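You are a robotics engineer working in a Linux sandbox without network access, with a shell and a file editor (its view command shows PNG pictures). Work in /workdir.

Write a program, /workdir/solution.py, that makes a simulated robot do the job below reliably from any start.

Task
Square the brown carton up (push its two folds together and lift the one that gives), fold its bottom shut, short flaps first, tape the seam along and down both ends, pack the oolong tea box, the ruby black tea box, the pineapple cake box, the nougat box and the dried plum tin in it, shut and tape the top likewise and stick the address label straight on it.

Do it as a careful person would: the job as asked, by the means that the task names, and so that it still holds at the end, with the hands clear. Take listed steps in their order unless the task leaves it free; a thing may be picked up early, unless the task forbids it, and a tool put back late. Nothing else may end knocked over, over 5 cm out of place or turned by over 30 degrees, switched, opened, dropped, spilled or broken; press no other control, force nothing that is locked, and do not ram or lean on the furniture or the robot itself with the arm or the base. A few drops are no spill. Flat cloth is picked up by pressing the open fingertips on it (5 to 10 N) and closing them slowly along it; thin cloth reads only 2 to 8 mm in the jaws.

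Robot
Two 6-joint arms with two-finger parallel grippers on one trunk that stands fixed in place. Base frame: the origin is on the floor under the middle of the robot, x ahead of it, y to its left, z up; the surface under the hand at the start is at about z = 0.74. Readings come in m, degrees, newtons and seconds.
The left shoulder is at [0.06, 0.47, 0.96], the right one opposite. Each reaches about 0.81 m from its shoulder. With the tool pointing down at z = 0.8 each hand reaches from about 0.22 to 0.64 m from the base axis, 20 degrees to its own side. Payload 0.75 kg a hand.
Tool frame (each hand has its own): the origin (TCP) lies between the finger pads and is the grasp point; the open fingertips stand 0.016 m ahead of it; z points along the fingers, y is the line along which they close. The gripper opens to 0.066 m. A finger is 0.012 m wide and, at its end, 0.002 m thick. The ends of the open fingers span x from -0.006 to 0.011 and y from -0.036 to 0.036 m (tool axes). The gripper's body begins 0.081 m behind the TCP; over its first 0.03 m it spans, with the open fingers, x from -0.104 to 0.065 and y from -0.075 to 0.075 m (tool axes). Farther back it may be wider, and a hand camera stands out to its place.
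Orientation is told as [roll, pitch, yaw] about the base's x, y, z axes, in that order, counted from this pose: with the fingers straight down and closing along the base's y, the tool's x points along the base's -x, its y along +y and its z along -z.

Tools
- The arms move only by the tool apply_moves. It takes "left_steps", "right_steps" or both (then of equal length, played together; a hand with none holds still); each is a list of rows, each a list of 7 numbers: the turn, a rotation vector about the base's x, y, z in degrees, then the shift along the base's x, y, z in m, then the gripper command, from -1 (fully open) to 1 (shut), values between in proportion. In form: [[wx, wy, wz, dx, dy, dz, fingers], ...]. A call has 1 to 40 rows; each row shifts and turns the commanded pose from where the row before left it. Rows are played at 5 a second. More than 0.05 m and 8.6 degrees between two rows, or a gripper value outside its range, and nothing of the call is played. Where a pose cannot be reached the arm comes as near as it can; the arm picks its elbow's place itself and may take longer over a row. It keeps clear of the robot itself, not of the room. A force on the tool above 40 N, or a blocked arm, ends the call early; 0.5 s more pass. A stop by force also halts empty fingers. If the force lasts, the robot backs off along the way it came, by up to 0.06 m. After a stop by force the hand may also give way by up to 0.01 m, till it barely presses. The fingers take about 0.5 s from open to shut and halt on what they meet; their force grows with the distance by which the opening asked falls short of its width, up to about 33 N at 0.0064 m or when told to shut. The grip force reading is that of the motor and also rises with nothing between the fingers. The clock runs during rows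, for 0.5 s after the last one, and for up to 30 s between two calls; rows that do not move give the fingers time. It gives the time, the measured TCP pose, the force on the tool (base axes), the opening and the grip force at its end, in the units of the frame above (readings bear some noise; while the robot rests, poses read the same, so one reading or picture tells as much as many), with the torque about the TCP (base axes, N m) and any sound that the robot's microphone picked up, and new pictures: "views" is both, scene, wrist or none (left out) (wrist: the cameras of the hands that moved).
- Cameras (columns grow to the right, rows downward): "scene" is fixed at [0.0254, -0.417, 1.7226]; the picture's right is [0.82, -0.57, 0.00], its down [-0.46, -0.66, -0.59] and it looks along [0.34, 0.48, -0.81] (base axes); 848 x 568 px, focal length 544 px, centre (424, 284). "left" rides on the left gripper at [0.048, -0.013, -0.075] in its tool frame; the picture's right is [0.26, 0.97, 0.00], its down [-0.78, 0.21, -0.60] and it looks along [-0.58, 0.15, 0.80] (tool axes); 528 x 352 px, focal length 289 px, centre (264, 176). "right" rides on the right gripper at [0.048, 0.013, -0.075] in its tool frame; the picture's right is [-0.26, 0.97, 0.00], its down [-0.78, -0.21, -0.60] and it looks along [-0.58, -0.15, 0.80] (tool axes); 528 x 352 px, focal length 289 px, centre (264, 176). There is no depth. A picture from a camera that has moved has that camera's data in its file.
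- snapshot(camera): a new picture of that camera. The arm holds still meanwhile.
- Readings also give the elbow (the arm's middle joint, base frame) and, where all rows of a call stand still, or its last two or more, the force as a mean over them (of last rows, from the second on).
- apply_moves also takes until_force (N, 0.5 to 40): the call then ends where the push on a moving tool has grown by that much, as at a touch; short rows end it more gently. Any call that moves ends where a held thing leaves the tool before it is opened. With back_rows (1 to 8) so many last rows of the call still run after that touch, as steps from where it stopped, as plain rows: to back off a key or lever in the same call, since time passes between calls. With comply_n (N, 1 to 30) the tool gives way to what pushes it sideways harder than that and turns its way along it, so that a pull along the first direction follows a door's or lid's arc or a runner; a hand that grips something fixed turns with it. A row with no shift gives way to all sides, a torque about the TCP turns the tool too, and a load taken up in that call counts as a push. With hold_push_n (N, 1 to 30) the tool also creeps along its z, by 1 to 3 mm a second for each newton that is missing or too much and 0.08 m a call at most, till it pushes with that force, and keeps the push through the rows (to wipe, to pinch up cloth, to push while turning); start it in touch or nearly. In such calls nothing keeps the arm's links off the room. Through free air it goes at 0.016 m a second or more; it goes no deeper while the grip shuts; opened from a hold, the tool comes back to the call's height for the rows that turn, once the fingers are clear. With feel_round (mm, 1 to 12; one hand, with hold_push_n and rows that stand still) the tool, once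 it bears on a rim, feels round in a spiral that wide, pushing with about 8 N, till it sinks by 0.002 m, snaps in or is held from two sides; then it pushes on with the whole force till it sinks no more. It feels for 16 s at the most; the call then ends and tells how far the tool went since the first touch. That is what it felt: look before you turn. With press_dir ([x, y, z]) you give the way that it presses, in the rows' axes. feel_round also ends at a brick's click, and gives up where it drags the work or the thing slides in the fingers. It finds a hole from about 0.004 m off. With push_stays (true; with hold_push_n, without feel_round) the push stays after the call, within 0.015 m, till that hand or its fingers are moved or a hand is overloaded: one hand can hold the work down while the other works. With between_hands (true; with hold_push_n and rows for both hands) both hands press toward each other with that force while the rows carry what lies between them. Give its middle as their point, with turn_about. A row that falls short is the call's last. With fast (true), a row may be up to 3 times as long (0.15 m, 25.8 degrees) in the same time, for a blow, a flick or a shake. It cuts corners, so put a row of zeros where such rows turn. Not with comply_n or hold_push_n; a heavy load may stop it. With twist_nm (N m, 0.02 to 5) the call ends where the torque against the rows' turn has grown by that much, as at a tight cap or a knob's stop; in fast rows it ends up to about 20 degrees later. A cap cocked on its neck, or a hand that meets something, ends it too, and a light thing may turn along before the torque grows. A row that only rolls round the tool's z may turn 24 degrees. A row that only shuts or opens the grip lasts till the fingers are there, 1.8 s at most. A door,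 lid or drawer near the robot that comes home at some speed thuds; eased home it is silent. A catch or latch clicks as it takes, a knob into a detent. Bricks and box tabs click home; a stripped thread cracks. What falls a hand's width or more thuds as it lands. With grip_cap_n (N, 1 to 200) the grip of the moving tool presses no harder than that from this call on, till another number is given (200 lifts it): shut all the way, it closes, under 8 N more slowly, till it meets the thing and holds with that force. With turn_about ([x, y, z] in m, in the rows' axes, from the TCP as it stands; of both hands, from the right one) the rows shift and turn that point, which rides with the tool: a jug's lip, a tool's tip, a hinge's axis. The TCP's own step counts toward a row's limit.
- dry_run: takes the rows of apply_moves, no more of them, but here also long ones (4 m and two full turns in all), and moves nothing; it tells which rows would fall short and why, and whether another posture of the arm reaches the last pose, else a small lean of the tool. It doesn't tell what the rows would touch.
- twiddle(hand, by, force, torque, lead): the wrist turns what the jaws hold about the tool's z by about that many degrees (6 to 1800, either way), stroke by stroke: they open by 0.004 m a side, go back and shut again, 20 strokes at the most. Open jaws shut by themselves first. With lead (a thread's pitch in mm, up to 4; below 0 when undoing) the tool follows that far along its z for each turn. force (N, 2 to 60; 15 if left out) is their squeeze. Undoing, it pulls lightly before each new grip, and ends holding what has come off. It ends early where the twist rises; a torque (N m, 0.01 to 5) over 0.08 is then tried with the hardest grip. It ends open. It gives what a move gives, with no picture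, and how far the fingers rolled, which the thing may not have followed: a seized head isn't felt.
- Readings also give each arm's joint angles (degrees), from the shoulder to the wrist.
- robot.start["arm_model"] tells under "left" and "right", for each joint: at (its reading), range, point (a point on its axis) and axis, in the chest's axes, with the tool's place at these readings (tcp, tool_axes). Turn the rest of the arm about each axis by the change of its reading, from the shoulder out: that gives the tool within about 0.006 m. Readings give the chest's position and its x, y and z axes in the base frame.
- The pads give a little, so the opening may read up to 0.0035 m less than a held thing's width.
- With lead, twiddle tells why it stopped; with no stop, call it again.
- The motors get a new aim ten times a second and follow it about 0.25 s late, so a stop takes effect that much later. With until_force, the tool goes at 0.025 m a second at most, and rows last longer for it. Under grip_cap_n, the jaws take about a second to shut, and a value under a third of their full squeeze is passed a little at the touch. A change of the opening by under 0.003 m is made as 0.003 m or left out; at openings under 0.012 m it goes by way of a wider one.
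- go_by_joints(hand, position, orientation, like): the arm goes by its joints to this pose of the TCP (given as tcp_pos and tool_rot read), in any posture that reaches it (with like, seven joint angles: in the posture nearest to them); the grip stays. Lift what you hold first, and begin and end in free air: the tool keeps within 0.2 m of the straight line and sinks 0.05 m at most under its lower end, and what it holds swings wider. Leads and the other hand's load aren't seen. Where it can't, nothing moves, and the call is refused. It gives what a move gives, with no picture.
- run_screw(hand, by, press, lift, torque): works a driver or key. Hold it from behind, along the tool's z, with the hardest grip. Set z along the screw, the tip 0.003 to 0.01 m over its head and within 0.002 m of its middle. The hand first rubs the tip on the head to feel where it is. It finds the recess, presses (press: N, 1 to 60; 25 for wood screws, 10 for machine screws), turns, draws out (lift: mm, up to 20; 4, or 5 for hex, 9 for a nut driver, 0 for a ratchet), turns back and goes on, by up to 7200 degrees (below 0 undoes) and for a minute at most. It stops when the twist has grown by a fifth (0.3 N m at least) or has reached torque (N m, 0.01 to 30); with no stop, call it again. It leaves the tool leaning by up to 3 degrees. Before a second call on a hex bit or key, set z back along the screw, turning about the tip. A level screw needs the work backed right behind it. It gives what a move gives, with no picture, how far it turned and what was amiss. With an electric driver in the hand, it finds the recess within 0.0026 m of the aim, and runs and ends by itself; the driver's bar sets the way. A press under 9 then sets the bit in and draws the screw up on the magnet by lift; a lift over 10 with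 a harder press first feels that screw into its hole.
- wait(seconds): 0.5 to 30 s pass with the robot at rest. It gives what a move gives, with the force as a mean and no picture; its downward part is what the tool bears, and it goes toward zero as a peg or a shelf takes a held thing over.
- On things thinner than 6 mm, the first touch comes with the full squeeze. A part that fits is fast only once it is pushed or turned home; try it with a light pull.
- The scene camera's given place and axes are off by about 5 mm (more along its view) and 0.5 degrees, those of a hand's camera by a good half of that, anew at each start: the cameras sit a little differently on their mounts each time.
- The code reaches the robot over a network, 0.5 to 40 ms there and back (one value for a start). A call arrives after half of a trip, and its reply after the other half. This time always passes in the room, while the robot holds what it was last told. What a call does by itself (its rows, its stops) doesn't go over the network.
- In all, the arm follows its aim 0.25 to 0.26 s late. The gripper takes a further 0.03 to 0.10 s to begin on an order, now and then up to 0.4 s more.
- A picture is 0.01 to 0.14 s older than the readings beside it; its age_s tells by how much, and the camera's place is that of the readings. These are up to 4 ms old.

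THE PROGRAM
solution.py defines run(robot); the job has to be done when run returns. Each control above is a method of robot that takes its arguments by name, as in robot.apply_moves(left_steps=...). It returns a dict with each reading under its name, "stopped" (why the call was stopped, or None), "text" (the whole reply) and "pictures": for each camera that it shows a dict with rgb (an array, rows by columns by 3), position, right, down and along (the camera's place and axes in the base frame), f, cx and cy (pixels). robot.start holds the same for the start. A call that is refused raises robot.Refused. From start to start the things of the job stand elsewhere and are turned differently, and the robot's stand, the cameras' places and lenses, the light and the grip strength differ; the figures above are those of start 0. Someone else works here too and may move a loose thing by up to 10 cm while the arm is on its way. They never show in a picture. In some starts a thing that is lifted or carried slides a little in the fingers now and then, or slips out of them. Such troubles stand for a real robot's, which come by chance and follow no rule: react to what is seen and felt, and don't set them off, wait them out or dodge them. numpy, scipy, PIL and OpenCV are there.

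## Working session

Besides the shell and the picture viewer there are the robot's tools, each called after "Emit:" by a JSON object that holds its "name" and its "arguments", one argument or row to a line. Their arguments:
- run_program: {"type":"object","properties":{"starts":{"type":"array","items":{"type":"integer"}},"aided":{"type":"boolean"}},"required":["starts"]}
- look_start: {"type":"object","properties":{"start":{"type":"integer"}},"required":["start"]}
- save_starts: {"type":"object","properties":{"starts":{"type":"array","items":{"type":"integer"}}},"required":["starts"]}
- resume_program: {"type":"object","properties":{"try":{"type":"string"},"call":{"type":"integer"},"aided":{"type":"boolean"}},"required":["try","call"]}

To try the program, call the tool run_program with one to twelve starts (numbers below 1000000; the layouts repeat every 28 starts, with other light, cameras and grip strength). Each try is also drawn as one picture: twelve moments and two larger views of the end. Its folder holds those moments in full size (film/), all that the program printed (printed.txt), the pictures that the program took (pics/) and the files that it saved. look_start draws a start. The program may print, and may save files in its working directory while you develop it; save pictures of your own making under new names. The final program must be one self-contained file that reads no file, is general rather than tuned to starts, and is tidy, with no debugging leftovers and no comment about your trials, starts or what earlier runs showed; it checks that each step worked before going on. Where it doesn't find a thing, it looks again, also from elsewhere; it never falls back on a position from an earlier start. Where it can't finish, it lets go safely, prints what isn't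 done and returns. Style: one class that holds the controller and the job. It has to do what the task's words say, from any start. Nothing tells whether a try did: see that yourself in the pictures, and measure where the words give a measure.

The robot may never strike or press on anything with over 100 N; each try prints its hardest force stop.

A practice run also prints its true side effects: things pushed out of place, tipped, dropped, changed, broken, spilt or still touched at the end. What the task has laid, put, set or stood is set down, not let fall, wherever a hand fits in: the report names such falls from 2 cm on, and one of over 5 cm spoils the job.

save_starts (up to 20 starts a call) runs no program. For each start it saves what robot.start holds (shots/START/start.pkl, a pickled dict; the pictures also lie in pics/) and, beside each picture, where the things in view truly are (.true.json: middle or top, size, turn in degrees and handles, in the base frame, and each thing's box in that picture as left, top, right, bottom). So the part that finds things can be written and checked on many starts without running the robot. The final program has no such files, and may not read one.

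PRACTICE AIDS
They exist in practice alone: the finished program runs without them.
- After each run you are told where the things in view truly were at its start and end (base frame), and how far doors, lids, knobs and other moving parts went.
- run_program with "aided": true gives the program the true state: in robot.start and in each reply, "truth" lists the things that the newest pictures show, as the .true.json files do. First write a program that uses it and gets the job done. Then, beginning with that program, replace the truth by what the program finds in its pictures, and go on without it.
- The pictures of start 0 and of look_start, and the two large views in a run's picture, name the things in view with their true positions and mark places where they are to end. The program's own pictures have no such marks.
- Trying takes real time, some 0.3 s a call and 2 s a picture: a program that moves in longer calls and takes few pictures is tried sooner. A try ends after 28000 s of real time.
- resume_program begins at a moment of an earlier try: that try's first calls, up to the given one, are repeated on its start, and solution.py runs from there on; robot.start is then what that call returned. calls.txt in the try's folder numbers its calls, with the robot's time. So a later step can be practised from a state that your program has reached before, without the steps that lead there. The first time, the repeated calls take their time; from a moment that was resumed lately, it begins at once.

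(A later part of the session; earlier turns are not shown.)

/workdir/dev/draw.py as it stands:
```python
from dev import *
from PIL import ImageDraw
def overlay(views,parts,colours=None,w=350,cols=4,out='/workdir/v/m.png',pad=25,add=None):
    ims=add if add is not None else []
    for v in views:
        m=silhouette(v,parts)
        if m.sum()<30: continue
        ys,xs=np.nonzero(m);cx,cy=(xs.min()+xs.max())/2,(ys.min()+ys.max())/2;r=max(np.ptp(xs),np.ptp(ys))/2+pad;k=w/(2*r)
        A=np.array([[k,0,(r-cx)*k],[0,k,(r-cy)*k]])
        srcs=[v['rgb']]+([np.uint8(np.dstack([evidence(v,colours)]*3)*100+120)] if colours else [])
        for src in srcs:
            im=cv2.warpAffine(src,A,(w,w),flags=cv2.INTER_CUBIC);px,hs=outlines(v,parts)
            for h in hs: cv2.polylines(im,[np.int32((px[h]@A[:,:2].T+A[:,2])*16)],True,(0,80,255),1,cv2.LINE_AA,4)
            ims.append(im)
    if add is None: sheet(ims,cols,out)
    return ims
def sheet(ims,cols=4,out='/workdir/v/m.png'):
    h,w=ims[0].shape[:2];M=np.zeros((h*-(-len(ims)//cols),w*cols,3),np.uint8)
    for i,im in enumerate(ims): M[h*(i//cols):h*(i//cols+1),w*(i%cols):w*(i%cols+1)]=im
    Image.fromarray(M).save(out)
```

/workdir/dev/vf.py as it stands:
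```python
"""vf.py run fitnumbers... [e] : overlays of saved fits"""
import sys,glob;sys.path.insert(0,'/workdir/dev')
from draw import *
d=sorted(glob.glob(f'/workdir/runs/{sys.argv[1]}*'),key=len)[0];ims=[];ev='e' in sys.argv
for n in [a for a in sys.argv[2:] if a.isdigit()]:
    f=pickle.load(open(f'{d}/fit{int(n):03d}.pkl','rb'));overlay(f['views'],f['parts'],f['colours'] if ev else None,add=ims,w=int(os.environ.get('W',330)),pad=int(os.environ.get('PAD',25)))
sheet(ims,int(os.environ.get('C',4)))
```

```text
truly, at the start (base frame, m): brown carton middle [0.52, 0.155, 0.742], turned -90.0 degrees; oolong tea box middle [0.586, 0.482, 0.766], turned -75.0 degrees; brown carton inside top [0.475, 0.155, 0.818], turned -90.0 degrees; ruby black tea box middle [0.61, 0.392, 0.766], turned -75.0 degrees; pineapple cake box middle [0.477, 0.454, 0.764], turned -75.0 degrees; nougat box middle [0.501, 0.363, 0.764], turned -75.0 degrees; dried plum tin middle [0.395, 0.384, 0.766], turned -75.0 degrees; address label middle [0.525, -0.394, 0.815], turned -80.0 degrees; brown carton back bottom flap middle [0.431, 0.005, 0.751], turned to 0.0 degrees (shut 90.0, open 0.0); brown carton right bottom flap middle [0.435, -0.03, 0.744], turned to -0.0 degrees (shut 90.0, open 0.0); brown carton back wall middle [0.52, 0.005, 0.751], turned to 178.0 degrees (shut 90.0, open 0.0); brown carton right wall middle [0.52, -0.03, 0.744], turned to 2.0 degrees (shut 90.0, open 0.0); brown carton front bottom flap middle [0.431, 0.155, 0.742], turned to 0.0 degrees (shut 90.0, open 0.0); brown carton left bottom flap middle [0.435, 0.19, 0.748], turned to 0.0 degrees (shut 90.0, open 0.0); brown carton back top flap middle [0.609, 0.005, 0.751], turned to 0.0 degrees (shut 90.0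, open 0.0); brown carton left wall middle [0.52, 0.19, 0.748], turned to 2.0 degrees (shut 90.0, open 0.0)
truly, at the end (base frame, m): brown carton middle [0.484, 0.039, 0.792], turned -89.0 degrees; nougat box middle [0.501, 0.363, 0.764], turned -75.0 degrees; address label middle [0.305, -0.453, 0.994], turned 179.0 degrees; brown carton left top flap middle [0.404, 0.113, 0.839], turned to 89.9 degrees (shut 90.0, open 0.0); brown carton back top flap middle [0.368, 0.041, 0.843], turned to 90.3 degrees (shut 90.0, open 0.0); brown carton left wall middle [0.404, 0.152, 0.792], turned to 91.8 degrees (shut 90.0, open 0.0); brown carton front top flap middle [0.446, 0.038, 0.843], turned to 90.1 degrees (shut 90.0, open 0.0); brown carton back wall middle [0.33, 0.041, 0.792], turned to 88.2 degrees (shut 90.0, open 0.0); label feeder middle [0.55, -0.39, 0.777], turned -80.0 degrees; brown carton right top flap middle [0.41, -0.034, 0.839], turned to 89.9 degrees (shut 90.0, open 0.0)
truly, parts that move: brown carton back bottom flap turns from 90 (shut) to 0 (open) degrees: 0 at the start, -7.7 to 90.3 on the way, 90 at the end; brown carton right bottom flap turns from 90 (shut) to 0 (open) degrees: -0 at the start, -5.9 to 133 on the way, 89.7 at the end; brown carton back wall turns from 90 (shut) to 0 (open) degrees: 178 at the start, 45 to 178 on the way, 88.2 at the end; brown carton right wall turns from 90 (shut) to 0 (open) degrees: 2 at the start, 2 to 135 on the way, 91.8 at the end; brown carton front bottom flap turns from 90 (shut) to 0 (open) degrees: 0 at the start, -1.3 to 90.3 on the way, 90 at the end; brown carton left bottom flap turns from 90 (shut) to 0 (open) degrees: 0 at the start, -7.1 to 134.1 on the way, 89.7 at the end; brown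 carton back top flap turns from 90 (shut) to 0 (open) degrees: 0 at the start, -101.1 to 90.3 on the way, 90.3 at the end; brown carton left wall turns from 90 (shut) to 0 (open) degrees: 2 at the start, 2 to 135 on the way, 91.8 at the end

start 13: the program ran to its end; ended at 203 s after 126 calls; force stops 1, the hardest at 40 N; side effects: none; picture: runs/096_start13/film.png
truly, at the start (base frame, m): brown carton middle [0.42, 0.155, 0.742], turned -90.0 degrees; oolong tea box middle [0.52, 0.432, 0.766], turned -98.0 degrees; brown carton inside top [0.375, 0.155, 0.818], turned -90.0 degrees; ruby black tea box middle [0.507, 0.339, 0.766], turned -98.0 degrees; pineapple cake box middle [0.408, 0.447, 0.764], turned -98.0 degrees; nougat box middle [0.395, 0.354, 0.764], turned -98.0 degrees; dried plum tin middle [0.305, 0.413, 0.766], turned -98.0 degrees; address label middle [0.434, -0.383, 0.815], turned -99.0 degrees; brown carton back bottom flap middle [0.331, 0.005, 0.751], turned to 0.0 degrees (shut 90.0, open 0.0); brown carton back wall middle [0.42, 0.005, 0.751], turned to 178.0 degrees (shut 90.0, open 0.0); brown carton front bottom flap middle [0.331, 0.155, 0.742], turned to 0.0 degrees (shut 90.0, open 0.0); brown carton left bottom flap middle [0.335, 0.19, 0.748], turned to 0.0 degrees (shut 90.0, open 0.0); brown carton back top flap middle [0.509, 0.005, 0.751], turned to 0.0 degrees (shut 90.0, open 0.0); brown carton left wall middle [0.42, 0.19, 0.748], turned to 2.0 degrees (shut 90.0, open 0.0); red tape gun middle [0.42, -0.21, 0.769], turned 10.0 degrees; brown carton front top flap middle [0.509, 0.155, 0.742], turned to 0.0 degrees (shut 90.0, open 0.0)
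truly, at the end (base frame, m): brown carton middle [0.425, 0.201, 0.745], turned -97.0 degrees; oolong tea box middle [0.52, 0.433, 0.766], turned -98.0 degrees; brown carton inside top [0.381, 0.204, 0.822], turned -97.0 degrees; ruby black tea box middle [0.508, 0.342, 0.766], turned -97.0 degrees; pineapple cake box middle [0.408, 0.448, 0.764], turned -98.0 degrees; nougat box middle [0.39, 0.373, 0.764], turned -98.0 degrees; dried plum tin middle [0.305, 0.414, 0.766], turned -98.0 degrees; address label middle [0.434, -0.383, 0.815], turned -99.0 degrees; red tape gun middle [0.42, -0.21, 0.769], turned 10.0 degrees; brown carton left bottom flap middle [0.347, 0.259, 0.795], turned to 0.1 degrees (shut 90.0, open 0.0); label feeder middle [0.459, -0.387, 0.777], turned -99.0 degrees; brown carton left wall middle [0.431, 0.249, 0.795], turned to 36.0 degrees (shut 90.0, open 0.0); brown carton right top flap middle [0.489, 0.019, 0.784], turned to -0.1 degrees (shut 90.0, open 0.0); brown carton back top flap middle [0.498, 0.067, 0.833], turned to 0.2 degrees (shut 90.0, open 0.0); white parts board middle [0.416, 0.399, 0.743], turned -98.0 degrees; brown carton right wall middle [0.404, 0.029, 0.784], turned to 36.0 degrees (shut 90.0, open 0.0)
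truly, parts that move: brown carton back bottom flap turns from 90 (shut) to 0 (open) degrees: 0 at the start, 0 to 0.2 on the way, 0.2 at the end; brown carton back wall turns from 90 (shut) to 0 (open) degrees: 178 at the start, 101.1 to 178 on the way, 144 at the end; brown carton front bottom flap turns from 90 (shut) to 0 (open) degrees: 0 at the start, 0 to 0.6 on the way, 0.6 at the end; brown carton left bottom flap turns from 90 (shut) to 0 (open) degrees: 0 at the start, 0 to 0.1 on the way, 0.1 at the end; brown carton back top flap turns from 90 (shut) to 0 (open) degrees: 0 at the start, 0 to 0.2 on the way, 0.2 at the end; brown carton left wall turns from 90 (shut) to 0 (open) degrees: 2 at the start, 2 to 78.9 on the way, 36 at the end; brown carton front top flap turns from 90 (shut) to 0 (open) degrees: 0 at the start, 0 to 0 on the way, 0 at the end; brown carton left top flap turns from 90 (shut) to 0 (open) degrees: 0 at the start, 0 to 0.2 on the way, 0.2 at the end

start 15: the program ran to its end; ended at 1000 s after 810 calls; force stops 0; side effects: parcel label is still touched; picture: runs/096_start15/film.png
truly, at the start (base frame, m): brown carton middle [0.42, 0.055, 0.742], turned -90.0 degrees; oolong tea box middle [0.497, 0.377, 0.766], turned -84.0 degrees; brown carton inside top [0.375, 0.055, 0.818], turned -90.0 degrees; ruby black tea box middle [0.506, 0.284, 0.766], turned -84.0 degrees; pineapple cake box middle [0.385, 0.366, 0.764], turned -84.0 degrees; nougat box middle [0.394, 0.273, 0.764], turned -84.0 degrees; dried plum tin middle [0.293, 0.31, 0.766], turned -84.0 degrees; address label middle [0.382, -0.48, 0.815], turned -98.0 degrees; brown carton back bottom flap middle [0.331, -0.095, 0.751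], turned to 0.0 degrees (shut 90.0, open 0.0); brown carton back wall middle [0.42, -0.095, 0.751], turned to 178.0 degrees (shut 90.0, open 0.0); brown carton front bottom flap middle [0.331, 0.055, 0.742], turned to 0.0 degrees (shut 90.0, open 0.0); brown carton left bottom flap middle [0.335, 0.09, 0.748], turned to 0.0 degrees (shut 90.0, open 0.0); brown carton right bottom flap middle [0.335, -0.13, 0.744], turned to -0.0 degrees (shut 90.0, open 0.0); brown carton left wall middle [0.42, 0.09, 0.748], turned to 2.0 degrees (shut 90.0, open 0.0); white parts board middle [0.404, 0.321, 0.743], turned -84.0 degrees; brown carton back top flap middle [0.509, -0.095, 0.751], turned to 0.0 degrees (shut 90.0, open 0.0)
truly, at the end (base frame, m): brown carton middle [0.448, 0.04, 0.792], turned -88.0 degrees; address label middle [0.3, -0.451, 0.994], turned -179.0 degrees; label feeder middle [0.408, -0.483, 0.777], turned -98.0 degrees; brown carton left top flap middle [0.368, 0.114, 0.839], turned to 90.0 degrees (shut 90.0, open 0.0); brown carton back top flap middle [0.333, 0.042, 0.843], turned to 90.3 degrees (shut 90.0, open 0.0); red tape gun middle [0.435, -0.297, 0.769], turned 16.0 degrees; brown carton left wall middle [0.369, 0.152, 0.792], turned to 91.8 degrees (shut 90.0, open 0.0); brown carton front top flap middle [0.41, 0.039, 0.843], turned to 89.9 degrees (shut 90.0, open 0.0); brown carton back wall middle [0.295, 0.041, 0.792], turned to 88.2 degrees (shut 90.0, open 0.0); brown carton right top flap middle [0.375, -0.033, 0.839], turned to 90.0 degrees (shut 90.0, open 0.0); white parts board middle [0.404, 0.321, 0.743], turned -84.0 degrees
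truly, parts that move: brown carton back bottom flap turns from 90 (shut) to 0 (open) degrees: 0 at the start, -6.4 to 90.3 on the way, 90 at the end; brown carton back wall turns from 90 (shut) to 0 (open) degrees: 178 at the start, 45 to 178 on the way, 88.2 at the end; brown carton front bottom flap turns from 90 (shut) to 0 (open) degrees: 0 at the start, -1.2 to 90.3 on the way, 90 at the end; brown carton left bottom flap turns from 90 (shut) to 0 (open) degrees: 0 at the start, -10.3 to 134.2 on the way, 89.7 at the end; brown carton right bottom flap turns from 90 (shut) to 0 (open) degrees: -0 at the start, -4.7 to 133.6 on the way, 89.7 at the end; brown carton left wall turns from 90 (shut) to 0 (open) degrees: 2 at the start, 2 to 135 on the way, 91.8 at the end; brown carton back top flap turns from 90 (shut) to 0 (open) degrees: 0 at the start, -104.1 to 90.3 on the way, 90.3 at the end; brown carton right wall turns from 90 (shut) to 0 (open) degrees: 2 at the start, 2 to 135 on the way, 91.8 at the end

start 16: the program ran to its end; ended at 1063 s after 832 calls; force stops 2, the hardest at 45 N; side effects: parcel label is still touched; picture: runs/096_start16/film.png
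truly, at the start (base frame, m): brown carton middle [0.42, 0.205, 0.742], turned -90.0 degrees; oolong tea box middle [0.534, 0.521, 0.766], turned -93.0 degrees; brown carton inside top [0.375, 0.205, 0.818], turned -90.0 degrees; ruby black tea box middle [0.53, 0.427, 0.766], turned -93.0 degrees; pineapple cake box middle [0.421, 0.527, 0.764], turned -93.0 degrees; nougat box middle [0.417, 0.433, 0.764], turned -93.0 degrees; dried plum tin middle [0.322, 0.484, 0.766], turned -93.0 degrees; address label middle [0.361, -0.33, 0.815], turned -103.0 degrees; brown carton back bottom flap middle [0.331, 0.055, 0.751], turned to 0.0 degrees (shut 90.0, open 0.0); brown carton back wall middle [0.42, 0.055, 0.751], turned to 178.0 degrees (shut 90.0, open 0.0); brown carton right wall middle [0.42, 0.02, 0.744], turned to 2.0 degrees (shut 90.0, open 0.0); brown carton front bottom flap middle [0.331, 0.205, 0.742], turned to 0.0 degrees (shut 90.0, open 0.0); red tape gun middle [0.423, -0.159, 0.769], turned 2.0 degrees; brown carton back top flap middle [0.509, 0.055, 0.751], turned to 0.0 degrees (shut 90.0, open 0.0); brown carton left bottom flap middle [0.335, 0.24, 0.748], turned to 0.0 degrees (shut 90.0, open 0.0); brown carton left wall middle [0.42, 0.24, 0.748], turned to 2.0 degrees (shut 90.0, open 0.0)
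truly, at the end (base frame, m): brown carton middle [0.437, 0.059, 0.792], turned -90.0 degrees; address label middle [0.291, -0.451, 0.995], turned 180.0 degrees; label feeder middle [0.387, -0.336, 0.777], turned -103.0 degrees; brown carton left top flap middle [0.36, 0.133, 0.839], turned to 89.9 degrees (shut 90.0, open 0.0); brown carton back top flap middle [0.321, 0.06, 0.843], turned to 90.3 degrees (shut 90.0, open 0.0); brown carton left wall middle [0.36, 0.171, 0.792], turned to 90.4 degrees (shut 90.0, open 0.0); brown carton front top flap middle [0.399, 0.059, 0.843], turned to 90.1 degrees (shut 90.0, open 0.0); brown carton back wall middle [0.283, 0.06, 0.792], turned to 89.6 degrees (shut 90.0, open 0.0); brown carton right top flap middle [0.36, -0.014, 0.839], turned to 90.0 degrees (shut 90.0, open 0.0); red tape gun middle [0.414, -0.158, 0.769], turned 5.0 degrees
truly, parts that move: brown carton back bottom flap turns from 90 (shut) to 0 (open) degrees: 0 at the start, -9.4 to 90.3 on the way, 90 at the end; brown carton back wall turns from 90 (shut) to 0 (open) degrees: 178 at the start, 45 to 178 on the way, 89.6 at the end; brown carton right wall turns from 90 (shut) to 0 (open) degrees: 2 at the start, 2 to 135 on the way, 90.4 at the end; brown carton front bottom flap turns from 90 (shut) to 0 (open) degrees: 0 at the start, -2.5 to 90.3 on the way, 90 at the end; brown carton back top flap turns from 90 (shut) to 0 (open) degrees: 0 at the start, -101.1 to 90.3 on the way, 90.3 at the end; brown carton left bottom flap turns from 90 (shut) to 0 (open) degrees: 0 at the start, -1.1 to 133.3 on the way, 89.7 at the end; brown carton left wall turns from 90 (shut) to 0 (open) degrees: 2 at the start, 2 to 135 on the way, 90.4 at the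 end; brown carton left top flap turns from 90 (shut) to 0 (open) degrees: 0 at the start, -101.3 to 133.1 on the way, 89.9 at the end

start 24: the program ran to its end; ended at 1081 s after 848 calls; force stops 1, the hardest at 43 N; side effects: none; picture: runs/096_start24/film.png
truly, at the start (base frame, m): brown carton middle [0.42, 0.155, 0.742], turned -90.0 degrees; oolong tea box middle [0.528, 0.486, 0.766], turned -89.0 degrees; brown carton inside top [0.375, 0.155, 0.818], turned -90.0 degrees; ruby black tea box middle [0.53, 0.392, 0.766], turned -89.0 degrees; pineapple cake box middle [0.415, 0.483, 0.764], turned -89.0 degrees; nougat box middle [0.417, 0.389, 0.764], turned -89.0 degrees; dried plum tin middle [0.319, 0.434, 0.766], turned -89.0 degrees; address label middle [0.355, -0.392, 0.815], turned -76.0 degrees; brown carton back bottom flap middle [0.331, 0.005, 0.751], turned to 0.0 degrees (shut 90.0, open 0.0); brown carton back wall middle [0.42, 0.005, 0.751], turned to 178.0 degrees (shut 90.0, open 0.0); white parts board middle [0.431, 0.437, 0.743], turned -89.0 degrees; brown carton front bottom flap middle [0.331, 0.155, 0.742], turned to 0.0 degrees (shut 90.0, open 0.0); brown carton left bottom flap middle [0.335, 0.19, 0.748], turned to 0.0 degrees (shut 90.0, open 0.0); brown carton left wall middle [0.42, 0.19, 0.748], turned to 2.0 degrees (shut 90.0, open 0.0); brown carton back top flap middle [0.509, 0.005, 0.751], turned to 0.0 degrees (shut 90.0, open 0.0); brown carton front top flap middle [0.509, 0.155, 0.742], turned to 0.0 degrees (shut 90.0, open 0.0)
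truly, at the end (base frame, m): brown carton middle [0.498, 0.026, 0.792], turned -84.0 degrees; address label middle [0.395, 0.015, 0.845], turned 9.0 degrees; brown carton right wall middle [0.433, -0.09, 0.792], turned to 91.9 degrees (shut 90.0, open 0.0); brown carton right top flap middle [0.43, -0.052, 0.839], turned to 90.0 degrees (shut 90.0, open 0.0); brown carton right bottom flap middle [0.43, -0.052, 0.745], turned to 89.7 degrees (shut 90.0, open 0.0); red tape gun middle [0.398, -0.213, 0.769], turned 7.0 degrees; brown carton back top flap middle [0.383, 0.02, 0.843], turned to 90.3 degrees (shut 90.0, open 0.0); brown carton back wall middle [0.345, 0.016, 0.792], turned to 88.1 degrees (shut 90.0, open 0.0); brown carton front top flap middle [0.46, 0.022, 0.843], turned to 90.1 degrees (shut 90.0, open 0.0); brown carton left top flap middle [0.413, 0.094, 0.839], turned to 90.0 degrees (shut 90.0, open 0.0); brown carton left wall middle [0.41, 0.132, 0.792], turned to 91.9 degrees (shut 90.0, open 0.0); label feeder middle [0.381, -0.385, 0.777], turned -76.0 degrees; leaflet middle [0.757, 0.087, 0.873], turned -103.0 degrees
truly, parts that move: brown carton back bottom flap turns from 90 (shut) to 0 (open) degrees: 0 at the start, -7.3 to 90.3 on the way, 90 at the end; brown carton back wall turns from 90 (shut) to 0 (open) degrees: 178 at the start, 45 to 178 on the way, 88.1 at the end; brown carton front bottom flap turns from 90 (shut) to 0 (open) degrees: 0 at the start, 0 to 90.3 on the way, 90 at the end; brown carton left bottom flap turns from 90 (shut) to 0 (open) degrees: 0 at the start, 0 to 134.1 on the way, 89.7 at the end; brown carton left wall turns from 90 (shut) to 0 (open) degrees: 2 at the start, 2 to 135 on the way, 91.9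 at the end; brown carton back top flap turns from 90 (shut) to 0 (open) degrees: 0 at the start, -105.8 to 90.3 on the way, 90.3 at the end; brown carton front top flap turns from 90 (shut) to 0 (open) degrees: 0 at the start, -98.3 to 90.3 on the way, 90.1 at the end; brown carton left top flap turns from 90 (shut) to 0 (open) degrees: 0 at the start, -99.7 to 133.2 on the way, 90 at the end

start 27: the program ran to its end; ended at 985 s after 775 calls; force stops 0; side effects: parcel label is still touched; picture: runs/096_start27/film.png
truly, at the start (base frame, m): oolong tea box middle [0.541, 0.519, 0.766], turned -86.0 degrees; brown carton inside top [0.425, 0.205, 0.818], turned -90.0 degrees; ruby black tea box middle [0.547, 0.425, 0.766], turned -86.0 degrees; pineapple cake box middle [0.428, 0.511, 0.764], turned -86.0 degrees; nougat box middle [0.434, 0.418, 0.764], turned -86.0 degrees; dried plum tin middle [0.335, 0.458, 0.766], turned -86.0 degrees; address label middle [0.48, -0.325, 0.815], turned -99.0 degrees; brown carton back bottom flap middle [0.381, 0.055, 0.751], turned to 0.0 degrees (shut 90.0, open 0.0); brown carton back wall middle [0.47, 0.055, 0.751], turned to 178.0 degrees (shut 90.0, open 0.0); brown carton right wall middle [0.47, 0.02, 0.744], turned to 2.0 degrees (shut 90.0, open 0.0); brown carton front bottom flap middle [0.381, 0.205, 0.742], turned to 0.0 degrees (shut 90.0, open 0.0); brown carton left bottom flap middle [0.385, 0.24, 0.748], turned to 0.0 degrees (shut 90.0, open 0.0); brown carton back top flap middle [0.559, 0.055, 0.751], turned to 0.0 degrees (shut 90.0, open 0.0); brown carton left wall middle [0.47, 0.24, 0.748], turned to 2.0 degrees (shut 90.0, open 0.0); red tape gun middle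 [0.494, -0.161, 0.769], turned 9.0 degrees; white parts board middle [0.446, 0.466, 0.743], turned -86.0 degrees
truly, at the end (base frame, m): brown carton middle [0.451, 0.064, 0.792], turned -88.0 degrees; address label middle [0.28, -0.449, 0.992], turned -179.0 degrees; brown carton left top flap middle [0.37, 0.137, 0.839], turned to 90.0 degrees (shut 90.0, open 0.0); brown carton back top flap middle [0.335, 0.065, 0.843], turned to 90.3 degrees (shut 90.0, open 0.0); label feeder middle [0.505, -0.329, 0.777], turned -99.0 degrees; brown carton left wall middle [0.369, 0.176, 0.792], turned to 91.8 degrees (shut 90.0, open 0.0); brown carton front top flap middle [0.412, 0.063, 0.843], turned to 90.2 degrees (shut 90.0, open 0.0); brown carton back wall middle [0.297, 0.063, 0.792], turned to 88.2 degrees (shut 90.0, open 0.0); brown carton right top flap middle [0.378, -0.01, 0.839], turned to 90.0 degrees (shut 90.0, open 0.0)
truly, parts that move: brown carton back bottom flap turns from 90 (shut) to 0 (open) degrees: 0 at the start, -8 to 90.3 on the way, 90 at the end; brown carton back wall turns from 90 (shut) to 0 (open) degrees: 178 at the start, 45 to 178 on the way, 88.2 at the end; brown carton right wall turns from 90 (shut) to 0 (open) degrees: 2 at the start, 2 to 135 on the way, 91.8 at the end; brown carton front bottom flap turns from 90 (shut) to 0 (open) degrees: 0 at the start, 0 to 90.3 on the way, 90 at the end; brown carton left bottom flap turns from 90 (shut) to 0 (open) degrees: 0 at the start, -6.9 to 134.1 on the way, 89.7 at the end; brown carton back top flap turns from 90 (shut) to 0 (open) degrees: 0 at the start, -100.1 to 90.3 on the way, 90.3 at the end; brown carton left wall turns from 90 (shut) to 0 (open) degrees: 2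 at the start, 2 to 135 on the way, 91.8 at the end; brown carton left top flap turns from 90 (shut) to 0 (open) degrees: 0 at the start, -97.2 to 133.9 on the way, 90 at the end
```

```bash
cd /workdir && for d in runs/096_start*; do echo "== ${d#runs/096_}"; grep -E "FAILED|^#|   taped" $d/out.txt | cut -c1-150 | sed -E 's/#{27}/SEAM/; s/#{7}/ok/g; s/\(the readings.*//' | tr '\n' '|' | sed 's/   taped/T/g; s/# trying again/#/g; s/#   line/L/g'| cut -c1-900; echo; done
```

```text
== start1
T ok SEAM .......|T ok SEAM ok|T ok SEAM .......|T ok SEAM ok|

== start13
#: stopped in row 1 (right hand): the force on the tool passed its limit at 40 N |L [1574, 937, 654, 683]|#: the carton is not to be seen|L [1574, 929, 843, 870, 835]|#: the carton is not to be seen|L [1574, 929, 843, 870, 835]|FAILED opened Trouble('the carton is not to be seen') line [1574, 926, 870, 835]|

== start15
T ok SEAM .######|T ok SEAM ok|T ok okokok##.... ..#####|T ok SEAM ..#####|T ok SEAM ok|#: it found no way there; nothing moved|L [1574, 1558, 1529, 738, 715, 591]|#: it found no way there; nothing moved|L [1574, 1558, 1529, 738, 715, 591]|#: it found no way there; nothing moved|L [1574, 1558, 1529, 738, 715, 591]|FAILED labelled Trouble('it found no way there; nothing moved') line [1574, 1558, 1529, 738, 715, 591]|

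== start16
#: stopped in row 7 (left hand): the force on the tool passed its limit at 44 N |L [1574, 932, 654, 683]|#: stopped in row 7 (left hand): the force on the tool passed its limit at 45 N |L [1574, 932, 654, 683]|T ok SEAM ##..#..|T ok SEAM ok|T ok SEAM ##...##|T ok SEAM ok|#: it found no way there; nothing moved|L [1574, 1558, 1529, 738, 715, 591]|#: it found no way there; nothing moved|L [1574, 1558, 1529, 738, 715, 591]|#: it found no way there; nothing moved|L [1574, 1558, 1529, 738, 715, 591]|FAILED labelled Trouble('it found no way there; nothing moved') line [1574, 1558, 1529, 738, 715, 591]|

== start2
T ok SEAM ok|T ok SEAM ok|T ok SEAM ok|T ok SEAM ok|

== start24
T ok SEAM .......|T ok SEAM ok|T ok SEAM .......|T ok SEAM ok|#: the right hand is out of reach|L [1574, 1557, 1509, 654, 683]|#: stopped in row 19 (left hand): the force on the tool passed its limit at 43 N |L [1574, 1558, 1542, 654, 683]|#: the label is not to be seen|L [1574, 1557, 1508, 843, 1487, 835]|FAILED labelled Trouble('the label is not to be seen') line [1574, 1557, 1508, 843, 1487, 835]|

== start27
T ok SEAM .......|T ok SEAM ok|T ok SEAM ###.###|T ok SEAM ok|#: it found no way there; nothing moved|L [1574, 1558, 1529, 738, 715, 591]|#: it found no way there; nothing moved|L [1574, 1558, 1529, 738, 715, 591]|#: it found no way there; nothing moved|L [1574, 1558, 1529, 738, 715, 591]|FAILED labelled Trouble('it found no way there; nothing moved') line [1574, 1558, 1529, 738, 715, 591]|

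== start3
T ....... SEAM .......|T ....... SEAM .......|T #####.. SEAM .......|T ####... SEAM .......|T ######. SEAM ok|#: stopped in row 7 (left hand): the held thing left the tool; the commanded pose is now the measured one|L [1574, 1480, 1431, 654, 683]|T ok SEAM .......|T ok SEAM ok|

== start4
T ok SEAM .......|T ok SEAM ok|#: the left hand cannot reach|L [1574, 1481, 1452, 652]|#: the left hand is out of reach|L [1574, 1481, 1442, 654, 683]|#: the left hand is out of reach|L [1574, 1481, 1441, 654, 683]|FAILED pineapple Trouble('the left hand is out of reach') line [1574, 1481, 1441, 654, 683]|

== start5
T ok SEAM ok|T ok SEAM ok|T ok SEAM .......|T ok SEAM ok|

== start8
T ok SEAM ok|T ok SEAM ok|#: the nougat box is not to be seen|L [1574, 1477, 1472]|#: the nougat box is not to be seen|L [1574, 1477, 1472]|#: the nougat box is not to be seen|L [1574, 1477, 1472]|FAILED nougat Doubt('the nougat box is not to be seen') line [1574, 1477, 1472]|L [1574, 1477, 1472]|L [1574, 1477, 1472]|T ....### okokok...... ok|T ok SEAM ok|T ok SEAM ok|

== start9
T ok SEAM .......|T ok SEAM ok|#: the nougat box is not to be seen|L [1574, 1477, 1472]|#: the nougat box is not to be seen|L [1574, 1477, 1472]|#: the nougat box is not to be seen|L [1574, 1477, 1472]|FAILED nougat Doubt('the nougat box is not to be seen') line [1574, 1477, 1472]|L [1574, 1477, 1472]|L [1574, 1477, 1472]|T ok SEAM .......|T ok SEAM ok|#: it found no way there; nothing moved|L [1574, 1558, 1529, 738, 715, 591]|#: it found no way there; nothing moved|L [1574, 1558, 1529, 738, 715, 591]|#: it found no way there; nothing moved|L [1574, 1558, 1529, 738, 715, 591]|FAILED labelled Trouble('it found no way there; nothing moved') line [1574, 1558, 1529, 738, 715, 591]|
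```

```bash
cd /workdir && sed -n '/SAVED ready/,$p' runs/096_start13/out.txt | cut -c1-190 | head -60; echo; sed -n '/SAVED ready/,/SAVED opened/p' runs/096_start16/out.txt | grep -v "fit" | cut -c1-190 | head -50
```

```text
SAVED ready call 34
   fit7 card n3 (424,152,0,4) q0.63 sd(0,0,0,0)
       Kw=178 
   fit8 card n3 (424,152,0,4) q0.64 sd(0,0,0,0)
[41] 97s approach l:(402,278,793) e(-1,1,4) r(0,-1,0) F(1,-1,2) w0 r:(397,-128,811) e(-3,-1,14) r(1,-1,1) F(1,0,3) w0 
   fit9 card n3 (425,152,-1,5) q0.54 sd(2,0,1,0)
       rw=2 
   fit10 card n3 (503,148,0,4) q0.14 sd(4,1,1,1)
[47] 101s open_out l:(406,274,762) e(1,-1,3) r(0,0,0) F(-9,5,12) w0 r:(399,-129,768) e(0,-1,-1) r(0,0,0) F(1,1,2) w0 
[48] 103s open_out l:(410,265,762) e(8,3,7) r(-1,-2,1) F(-8,15,20) w0 r:(400,-118,768) e(1,-3,-3) r(0,1,-1) F(3,3,-3) w0 
[49] 104s open_out l:(411,263,763) e(13,22,0) r(1,-2,3) F(-4,32,1) w0 r:(412,-118,774) e(13,-32,-15) r(-4,2,-2) F(-1,-33,1) w0 
[50] 105s open_out l:(411,262,763) e(13,21,0) r(1,-2,3) F(-2,29,0) w0 r:(413,-118,786) e(15,-34,-21) r(-4,1,-2) F(0,-30,-2) w0 
[51] 107s open_out l:(411,262,764) e(13,21,0) r(1,-2,3) F(-4,30,0) w0 r:(420,-108,827) e(26,-32,-4) r(-3,0,-3) F(-2,-30,7) w0 
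[52] 108s open_out l:(413,261,764) e(12,22,-3) r(1,-1,3) F(0,29,-1) w0 r:(419,-78,874) e(29,-17,22) r(1,-2,-3) F(0,-23,16) w0 
[53] 109s open_out l:(412,261,763) e(10,19,-4) r(1,-1,3) F(4,20,0) w0 r:(417,-62,889) e(28,-14,24) r(1,-3,-2) F(1,-20,20) w0 
[54] 110s open_out l:(410,258,770) e(9,13,-4) r(1,-1,3) F(6,6,-6) w0 r:(414,-43,900) e(25,-9,27) r(2,-3,-2) F(-1,-11,10) w0 
  [55] !! stopped in row 1 (right hand): the force on the tool passed its limit at 40 N (the readings are from after the stop); the commanded pose is now the measured one
[55] 110s open_out l:(408,256,771) e(0,0,0) r(0,0,0) F(-1,2,0) w0 r:(408,-42,882) e(0,0,0) r(0,0,0) F(4,3,-1) w0 
# trying again: stopped in row 1 (right hand): the force on the tool passed its limit at 40 N (the readings are from after the stop); the commanded pose is now the measured one
#   line [1574, 937, 654, 683]
       carton(427,139,749,-89,3) Kw=109 lw=71 rw=71 
  [59] !! heard: thud
[59] 116s withdraw l:(414,250,1025) e(6,-6,5) r(-1,-1,-1) F(0,0,-3) w12 
  swing left (-21,-8,110,-27,54,-4)
[61] 120s withdraw r:(422,-37,1035) e(14,5,15) r(1,-1,-2) F(-1,-2,-2) w12 
  swing right (53,22,65,-7,70,54)
   fit11 card n3 (435,196,-8,36) q0.50 sd(1,1,0,0)
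       carton(425,201,745,-97,2) Kw=144 lw=36 rw=36 tea(508,341,766,-97,0) 
   fit12 card n3 (434,196,-8,36) q0.50 sd(1,1,0,0)
[69] 130s approach l:(433,318,795) e(4,-4,6) r(-1,-1,0) F(-2,-2,16) w0 r:(379,-51,876) e(-1,0,2) r(0,0,0) F(0,1,2) w0 
   fit13 card n3 (431,187,-7,40) q0.41 sd(2,1,0,0)
   fit14 card n3 (504,191,-7,32) q0.22 sd(3,1,1,0)
   fit15 card n3 (431,187,-7,40) q0.41 sd(2,1,0,0)
   fit16 card n3 (503,181,-12,26) q0.17 sd(4,2,1,1)
# trying again: the carton is not to be seen
#   line [1574, 929, 843, 870, 835]
       nougat(396,356,763,-97,1) 
[79] 141s withdraw l:(430,331,1003) e(0,9,-17) r(2,3,1) F(-1,0,-4) w12 
  swing left (-18,-6,103,-8,64,-7)
[81] 145s withdraw r:(377,-48,1016) e(-3,2,-4) r(0,0,0) F(-2,-4,-2) w12 
  swing right (57,24,61,-11,81,65)
   fit17 card n3 (429,194,-7,38) q0.48 sd(1,1,0,0)
       nougat(390,373,764,-98,0) 
   fit18 card n3 (429,194,-7,38) q0.49 sd(1,1,0,0)
   fit19 card n3 (429,194,-7,38) q0.48 sd(1,1,0,0)
   fit20 card n3 (429,194,-7,38) q0.49 sd(1,1,0,0)
   fit21 card n6 (429,194,-7,38) q0.50 sd(0,0,0,0)
   fit22 card n6 (429,194,-7,38) q0.49 sd(0,0,0,0)
   fit23 card n6 (429,194,-7,38) q0.49 sd(0,0,0,0)
   fit24 card n6 (429,194,-7,38) q0.49 sd(0,0,0,0)
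   fit25 card n6 (429,194,-7,38) q0.49 sd(0,0,0,0)
   fit26 card n6 (429,194,-7,38) q0.49 sd(0,0,0,0)
   fit27 card n8 (430,195,-7,38) q0.51 sd(0,0,0,0)
   fit28 card n8 (430,195,-7,38) q0.51 sd(0,0,0,0)
[98] 168s approach l:(423,320,790) e(0,0,1) r(0,0,0) F(1,-1,3) w0 r:(380,-50,880) e(2,0,1) r(0,0,0) F(1,1,1) w0 
   fit29 card n3 (431,186,-7,40) q0.45 sd(2,1,0,0)
   fit30 card n3 (514,189,-7,31) q0.20 sd(3,1,1,0)
   fit31 card n3 (431,186,-7,40) q0.46 sd(2,1,0,0)
   fit32 card n3 (472,195,-7,31) q0.26 sd(3,1,1,0)
# trying again: the carton is not to be seen

SAVED ready call 34
       Kw=178 rw=2 
[41] 99s approach l:(398,332,794) e(-2,1,5) r(0,-1,0) F(1,-1,2) w0 r:(399,-71,806) e(-3,2,13) r(2,-1,0) F(0,2,1) w0 
       carton(420,205,742,-90,0) 
[48] 103s open_out l:(400,333,761) e(0,1,1) r(0,0,0) F(-8,3,10) w0 r:(402,-70,766) e(1,2,2) r(0,0,0) F(-2,-3,2) w0 
  [49] !! stopped in row 7 (left hand): the force on the tool passed its limit at 44 N (the readings are from after the stop); the commanded pose is now the measured one
[49] 105s open_out l:(401,329,761) e(0,0,0) r(0,0,0) F(1,0,1) w0 r:(402,-64,766) e(0,0,0) r(0,0,0) F(1,0,0) w0 
# trying again: stopped in row 7 (left hand): the force on the tool passed its limit at 44 N (the readings are from after the stop); the commanded pose is now the measured one
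#   line [1574, 932, 654, 683]
       carton(420,201,742,-90,0) 
[53] 112s withdraw l:(409,332,1019) e(8,3,-1) r(0,0,1) F(0,0,-4) w12 
  swing left (-15,-13,112,-17,59,-5)
[55] 117s withdraw r:(410,-55,1022) e(8,9,2) r(0,0,0) F(-1,0,-4) w12 
  swing right (52,20,67,-6,73,52)
       carton(443,213,742,-81,0) 
[63] 127s approach l:(403,336,790) e(0,2,1) r(0,0,0) F(1,0,2) w0 r:(470,-62,796) e(0,3,2) r(0,0,0) F(2,1,2) w0 
[70] 132s open_out l:(403,336,761) e(0,2,1) r(0,0,0) F(-13,4,12) w0 r:(469,-63,762) e(-2,1,-1) r(0,0,0) F(-3,-4,3) w0 
  [71] !! stopped in row 7 (left hand): the force on the tool passed its limit at 45 N (the readings are from after the stop); the commanded pose is now the measured one
[71] 134s open_out l:(404,333,762) e(0,0,0) r(0,0,0) F(0,0,-1) w0 r:(466,-59,761) e(0,0,0) r(0,0,0) F(-3,-4,0) w0 
# trying again: stopped in row 7 (left hand): the force on the tool passed its limit at 45 N (the readings are from after the stop); the commanded pose is now the measured one
#   line [1574, 932, 654, 683]
       carton(443,211,742,-80,0) 
[75] 141s withdraw l:(410,336,1021) e(5,3,1) r(0,-1,0) F(0,-1,-4) w12 
  swing left (-17,-13,112,-11,58,-19)
[77] 146s withdraw r:(469,-55,1031) e(3,4,11) r(1,-1,0) F(-9,-7,-4) w12 
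  swing right (46,32,47,-2,81,35)
[85] 157s approach l:(402,334,789) e(0,1,0) r(0,0,0) F(1,-1,2) w0 r:(470,-67,792) e(0,-1,-2) r(0,0,0) F(1,2,2) w0 
[90] 160s open_out l:(405,333,761) e(2,-1,1) r(0,0,0) F(-7,2,9) w0 r:(472,-63,765) e(1,2,2) r(0,0,0) F(-2,-3,2) w0 
[91] 162s open_out l:(407,330,760) e(4,11,4) r(1,-1,1) F(-8,13,18) w0 r:(469,-50,764) e(1,1,0) r(0,0,0) F(6,6,-2) w0 
[92] 164s open_out l:(409,321,763) e(4,22,-2) r(2,0,2) F(-5,25,-1) w0 r:(477,-54,766) e(23,-35,-13) r(-3,0,-2) F(2,-27,-2) w0 
[93] 165s open_out l:(410,319,764) e(5,20,-1) r(2,0,2) F(-6,22,0) w0 r:(479,-52,794) e(28,-35,-8) r(-2,0,-3) F(3,-22,-1) w0 
[94] 166s open_out l:(411,318,765) e(6,19,0) r(1,0,2) F(-5,21,0) w0 r:(479,-39,832) e(33,-30,8) r(-1,-1,-2) F(2,-20,5) w0 
[95] 167s open_out l:(412,319,765) e(4,20,-3) r(2,0,2) F(-4,19,-2) w0 r:(476,-25,854) e(35,-29,11) r(-1,-2,-2) F(0,-23,9) w0 
[96] 168s open_out l:(411,319,764) e(4,20,-3) r(2,0,2) F(1,17,-2) w0 r:(470,-3,878) e(34,-22,22) r(1,-3,-2) F(2,-19,14) w0 
[97] 169s open_out l:(410,318,769) e(3,15,-6) r(1,0,2) F(4,12,-4) w0 r:(463,17,893) e(30,-16,28) r(1,-3,-2) F(1,-17,15) w0 
[98] 172s open_out l:(423,241,774) e(4,11,-4) r(1,1,1) F(-4,11,3) w0 r:(461,-30,907) e(11,-1,30) r(2,-2,0) F(6,1,12) w0 
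[99] 172s open_out l:(423,238,772) e(1,9,-3) r(1,1,1) F(1,7,1) w0 r:(462,-21,910) e(5,1,20) r(1,-1,0) F(-6,-10,12) w0 
[100] 174s open_out l:(422,237,773) e(1,7,-3) r(0,0,1) F(1,5,1) w0 r:(459,0,912) e(5,1,19) r(1,-1,0) F(-5,-8,10) w0 
[101] 175s open_out l:(424,236,774) e(3,4,-1) r(0,0,1) F(-4,5,3) w0 r:(455,24,911) e(6,0,20) r(2,-1,0) F(-4,-6,8) w0 
[102] 176s open_out l:(422,233,773) e(1,2,-2) r(0,0,0) F(0,2,-5) w0 r:(457,1,912) e(2,2,18) r(2,-1,0) F(6,6,8) w0 
[103] 177s open_out l:(420,232,771) e(-1,1,-2) r(0,0,0) F(0,2,-5) w0 r:(461,-23,910) e(1,3,18) r(1,-1,0) F(3,5,8) w0 
[104] 178s open_out l:(419,243,771) e(0,0,0) r(0,0,0) F(0,1,-4) w0 r:(469,-46,900) e(5,-3,15) r(1,-1,0) F(6,4,6) w0 
[105] 180s open_out l:(406,323,768) e(1,2,1) r(0,0,0) F(4,-1,-2) w0 r:(464,6,881) e(8,-5,7) r(0,-1,0) F(-4,-11,2) w0 
[106] 181s open_out l:(411,321,767) e(5,0,9) r(-1,-1,0) F(-16,10,32) w0 r:(465,-11,868) e(5,-5,6) r(0,0,0) F(8,6,2) w0 
[107] 182s open_out l:(411,321,767) e(5,-1,9) r(-1,-1,1) F(-2,2,20) w0 r:(468,-28,848) e(3,-2,4) r(0,0,0) F(5,4,1) w0 
[108] 185s open_out l:(400,337,893) e(0,2,-1) r(0,0,0) F(0,1,-4) w0 r:(469,-52,961) e(-1,0,-1) r(0,0,0) F(-1,-1,-3) w0 
       carton(457,209,742,-83,0) Kw=146 lw=34 rw=34 
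SAVED opened call 114
```

```bash
cd /workdir && for d in runs/09[56]_start*; do echo -n "${d#runs/} "; grep -m8 " open_out " $d/out.txt | sed -E 's/.* l:\([0-9]+,[-0-9]+,([0-9]+)\) e\([-0-9]+,[-0-9]+,([-0-9]+)\) r\([^)]*\) F\([-0-9]+,([-0-9]+),([-0-9]+)\) w0 r:\([0-9]+,[-0-9]+,([0-9]+)\) e\([-0-9]+,[-0-9]+,([-0-9]+)\) r\([^)]*\) F\([-0-9]+,([-0-9]+),([-0-9]+)\).*/\1:\2 F\3,\4\/\5:\6 F\7,\8 |/' | head -4 | tr '\n' ' '; echo; done; python3 dev/vf.py 096_start13 15 29
```

```text
095_start1 758:-1 F0,6/762:0 F-3,2 | 757:2 F11,17/762:-1 F4,-2 | 760:-5 F31,-1/765:-15 F-32,-1 | 761:-4 F27,-1/791:-14 F-26,0 | 
095_start12 761:2 F1,2/755:-3 F1,2 | 755:2 F4,6/757:-2 F3,-3 | 758:-2 F26,-3/762:-14 F-27,-2 | 759:-1 F22,-3/797:-6 F-22,2 | 
095_start15 759:0 F3,2/760:0 F-2,1 | 757:3 F10,14/759:-2 F1,2 | 761:-7 F29,0/762:-13 F-29,-1 | 761:-7 F26,-1/791:-11 F-26,-1 | 
095_start16 761:1 F5,13/767:3 F-5,2 | 760:5 F15,19/766:1 F6,-4 | 762:1 F30,0/772:-14 F-33,-2 | 763:1 F26,-1/796:-12 F-26,0 | 
095_start2 758:-1 F0,3/760:0 F-3,2 | 756:2 F3,3/758:-3 F2,-3 | 759:-3 F29,-3/763:-16 F-30,-1 | 759:-3 F24,-3/793:-12 F-25,1 | 
095_start24 760:1 F5,8/763:0 F-3,2 | 760:5 F16,20/760:-3 F5,-3 | 763:-1 F30,0/765:-17 F-31,-1 | 764:0 F27,0/790:-17 F-28,1 | 
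095_start26 758:-2 F1,2/760:0 F-3,2 | 757:2 F7,8/757:-4 F3,-2 | 760:0 F29,-1/763:-18 F-30,-1 | 761:1 F25,-2/793:-14 F-24,0 | 
095_start3 759:-1 F-2,2/758:-2 F-4,2 | 756:2 F9,10/758:-2 F3,-3 | 761:-4 F26,-1/763:-13 F-27,-1 | 762:-3 F23,-1/793:-10 F-23,0 | 
095_start4 761:2 F3,1/764:-2 F-2,3 | 760:7 F9,16/762:-3 F1,2 | 765:-4 F27,0/765:-9 F-26,-2 | 766:-3 F22,-1/790:-9 F-22,-1 | 
095_start5 760:0 F2,2/762:0 F-3,2 | 758:5 F9,10/759:-4 F4,-3 | 761:-3 F27,0/766:-13 F-27,-2 | 761:-2 F22,-2/791:-12 F-21,-2 | 
095_start8 757:-2 F2,4/759:0 F-4,2 | 757:2 F10,13/757:-3 F4,-2 | 760:-4 F32,2/762:-18 F-34,-1 | 760:-3 F31,-1/791:-16 F-30,2 | 
095_start9 759:-1 F2,3/765:3 F-1,1 | 758:4 F8,10/761:-1 F6,-2 | 760:0 F25,0/767:-13 F-27,-2 | 761:1 F21,-2/795:-9 F-22,1 | 
096_start1 761:1 F2,2/761:-1 F2,2 | 757:3 F3,4/761:-1 F0,-2 | 759:-6 F30,-1/764:-15 F-31,-2 | 760:-5 F26,-1/790:-15 F-27,-1 | 
096_start13 762:3 F5,12/768:-1 F1,2 | 762:7 F15,20/768:-3 F3,-3 | 763:0 F32,1/774:-15 F-33,1 | 763:0 F29,0/786:-21 F-30,-2 | 
096_start15 759:0 F3,2/761:0 F-3,1 | 758:3 F16,22/760:-1 F1,1 | 760:-7 F29,0/762:-13 F-30,-1 | 761:-6 F27,0/793:-10 F-26,1 | 
096_start16 761:1 F3,10/766:2 F-3,2 | 761:0 F0,1/766:0 F0,0 | 761:1 F4,12/762:-1 F-4,3 | 762:0 F0,-1/761:0 F-4,0 | 
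096_start2 758:-1 F-1,2/760:-1 F-3,2 | 756:2 F5,5/760:-1 F2,-3 | 758:-4 F27,-2/764:-15 F-30,0 | 759:-3 F24,-3/793:-12 F-25,0 | 
096_start24 760:1 F3,7/765:2 F-3,2 | 760:4 F16,21/761:-2 F4,-3 | 763:-1 F30,1/766:-16 F-31,-1 | 764:0 F26,1/790:-17 F-26,0 | 
096_start27 758:-2 F1,2/760:-1 F1,2 | 756:2 F8,12/760:-2 F6,-2 | 758:-1 F27,-3/763:-19 F-26,-2 | 759:-1 F24,-2/796:-11 F-24,1 | 
096_start3 758:-2 F-2,2/757:-2 F-2,2 | 756:1 F12,15/758:-2 F3,-3 | 761:-4 F27,0/763:-12 F-29,-1 | 761:-3 F23,-1/793:-10 F-23,0 | 
096_start4 761:1 F0,6/765:0 F-2,2 | 760:6 F10,17/764:-1 F2,2 | 764:-5 F28,0/766:-8 F-27,-3 | 766:-4 F26,0/792:-6 F-24,0 | 
096_start5 759:0 F3,2/762:0 F-4,2 | 758:4 F8,9/760:-2 F4,-2 | 759:-4 F27,-1/766:-13 F-27,-3 | 760:-3 F22,-2/792:-12 F-23,-2 | 
096_start8 760:0 F2,2/760:1 F-4,2 | 757:2 F6,8/758:-3 F4,-3 | 759:-5 F32,0/761:-19 F-33,-2 | 761:-3 F30,-1/793:-14 F-30,2 | 
096_start9 759:-1 F2,2/764:2 F-2,2 | 758:4 F9,12/762:-1 F5,-3 | 760:0 F26,1/766:-14 F-26,-2 | 761:0 F22,-2/796:-8 F-21,0 | 
```

```bash
cd /workdir && for d in runs/09[56]_start*; do echo -n "${d#runs/} "; sed -n '/SAVED ready/,/SAVED opened/p' $d/out.txt | grep " open_out " | sed -n '4,13p' | sed -E 's/.* r:\([0-9]+,[-0-9]+,([0-9]+)\) e\([-0-9]+,[-0-9]+,([-0-9]+)\) r\([^)]*\) F\([-0-9]+,([-0-9]+),([-0-9]+)\).*/\1(\3,\4)/' | tr '\n' ' '; grep -B1 "SAVED opened" $d/out.txt | head -1 | sed 's/.*lw=/lw=/' | cut -c1-12; done
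```

```text
095_start1 791(-26,0) 826(-27,7) 866(-17,12) 876(-16,13) 888(-14,14) 883(2,0) 896(-6,0) 897(-6,0) 894(-7,0) 894(5,-1)    fit12 car
095_start12 797(-22,2) 832(-17,4) 849(-18,9) 871(-16,10) 884(-13,12) 879(3,0) 890(-7,1) 892(-7,1) 889(-8,0) 892(6,0)    fit12 car
095_start15 791(-26,-1) 829(-24,7) 862(-17,11) 880(-12,8) 887(-15,14) 896(0,1) 895(-4,-1) 896(-5,0) 893(-5,0) 896(3,-1)    fit12 car
095_start16 796(-26,0) 836(-26,7) 861(-28,16) 879(-19,14) 895(-16,15) 907(0,12) 910(-9,12) 912(-7,9) 910(-6,8) 912(6,7)    fit12 car
095_start2 793(-25,1) 833(-22,8) 856(-24,12) 873(-16,10) 886(-16,13) 882(3,0) 891(-7,0) 893(-8,0) 891(-10,1) 894(5,0)    fit12 car
095_start24 790(-28,1) 832(-28,9) 866(-18,12) 878(-18,14) 890(-16,15) 882(3,0) 894(-6,1) 896(-7,0) 892(-9,0) 893(5,0)    fit12 car
095_start26 793(-24,0) 832(-20,5) 855(-21,9) 873(-17,11) 886(-15,12) 878(5,0) 891(-8,0) 892(-8,0) 889(-11,0) 891(7,0)    fit12 car
095_start3 793(-23,0) 829(-18,5) 860(-15,7) 872(-14,10) 883(-12,10) 893(-2,6) 894(-6,0) 896(-6,1) 891(-5,1) 892(4,-2)    fit12 car
095_start4 790(-22,-1) 821(-23,5) 855(-21,10) 877(-16,12) 887(-16,17) 880(0,0) 892(-5,0) 894(-5,0) 891(-5,0) 892(4,0)    fit12 car
095_start5 791(-21,-2) 828(-20,4) 858(-16,8) 874(-17,12) 886(-14,13) 881(4,-1) 893(-6,0) 894(-7,1) 892(-7,0) 894(5,0)    fit12 car
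095_start8 791(-30,2) 833(-26,8) 865(-16,9) 875(-17,13) 887(-13,12) 883(4,-1) 894(-7,1) 896(-6,0) 893(-11,0) 892(6,0)    fit12 car
095_start9 795(-22,1) 830(-19,4) 852(-21,10) 873(-17,10) 887(-15,12) 880(5,0) 892(-7,0) 894(-8,0) 890(-10,-1) 894(6,1)    fit12 car
096_start1 790(-27,-1) 829(-27,8) 866(-17,11) 877(-18,15) 888(-14,14) 883(3,-1) 893(-5,1) 896(-6,1) 894(-7,0) 894(4,-1)    fit12 car
096_start13 786(-30,-2) 827(-30,7) 874(-23,16) 889(-20,20) 900(-11,10) 882(3,-1) 096_start15 793(-26,1) 829(-24,7) 862(-16,10) 881(-12,9) 888(-15,14) 895(-4,7) 895(-5,-1) 896(-6,0) 894(-5,1) 897(4,0)    fit12 car
096_start16 761(-4,0) 765(-3,2) 764(6,-2) 766(-27,-2) 794(-22,-1) 832(-20,5) 854(-23,9) 878(-19,14) 893(-17,15) 907(1,12)    fit20 car
096_start2 793(-25,0) 833(-22,7) 856(-23,13) 874(-17,11) 888(-14,14) 882(4,0) 891(-7,0) 893(-7,0) 892(-9,0) 894(6,0)    fit12 car
096_start24 790(-26,0) 830(-25,7) 865(-18,10) 876(-18,13) 892(-14,14) 882(4,0) 893(-7,0) 896(-7,1) 892(-8,1) 893(7,-1)    fit12 car
096_start27 796(-24,1) 836(-19,5) 857(-21,11) 873(-15,11) 884(-14,11) 880(4,1) 892(-7,1) 894(-8,0) 890(-9,-1) 892(6,0)    fit12 car
096_start3 793(-23,0) 829(-18,4) 860(-13,6) 872(-14,10) 882(-12,10) 893(0,1) 894(-6,1) 895(-6,1) 891(-6,1) 891(4,0)    fit12 car
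096_start4 792(-24,0) 825(-23,5) 858(-19,8) 878(-14,10) 888(-15,16) 881(1,-1) 894(-4,0) 896(-5,0) 893(-5,1) 894(3,-1)    fit12 car
096_start5 792(-23,-2) 828(-22,4) 860(-17,7) 874(-17,12) 887(-14,13) 881(4,-1) 894(-6,0) 894(-7,1) 892(-7,0) 894(5,0)    fit12 car
096_start8 793(-30,2) 833(-25,9) 866(-16,10) 875(-16,13) 886(-13,12) 885(3,0) 894(-7,1) 896(-7,0) 893(-9,1) 893(6,0)    fit12 car
096_start9 796(-21,0) 832(-18,4) 853(-20,10) 872(-16,10) 886(-15,12) 881(5,0) 892(-7,0) 895(-7,-1) 891(-10,0) 894(6,1)    fit12 car
```

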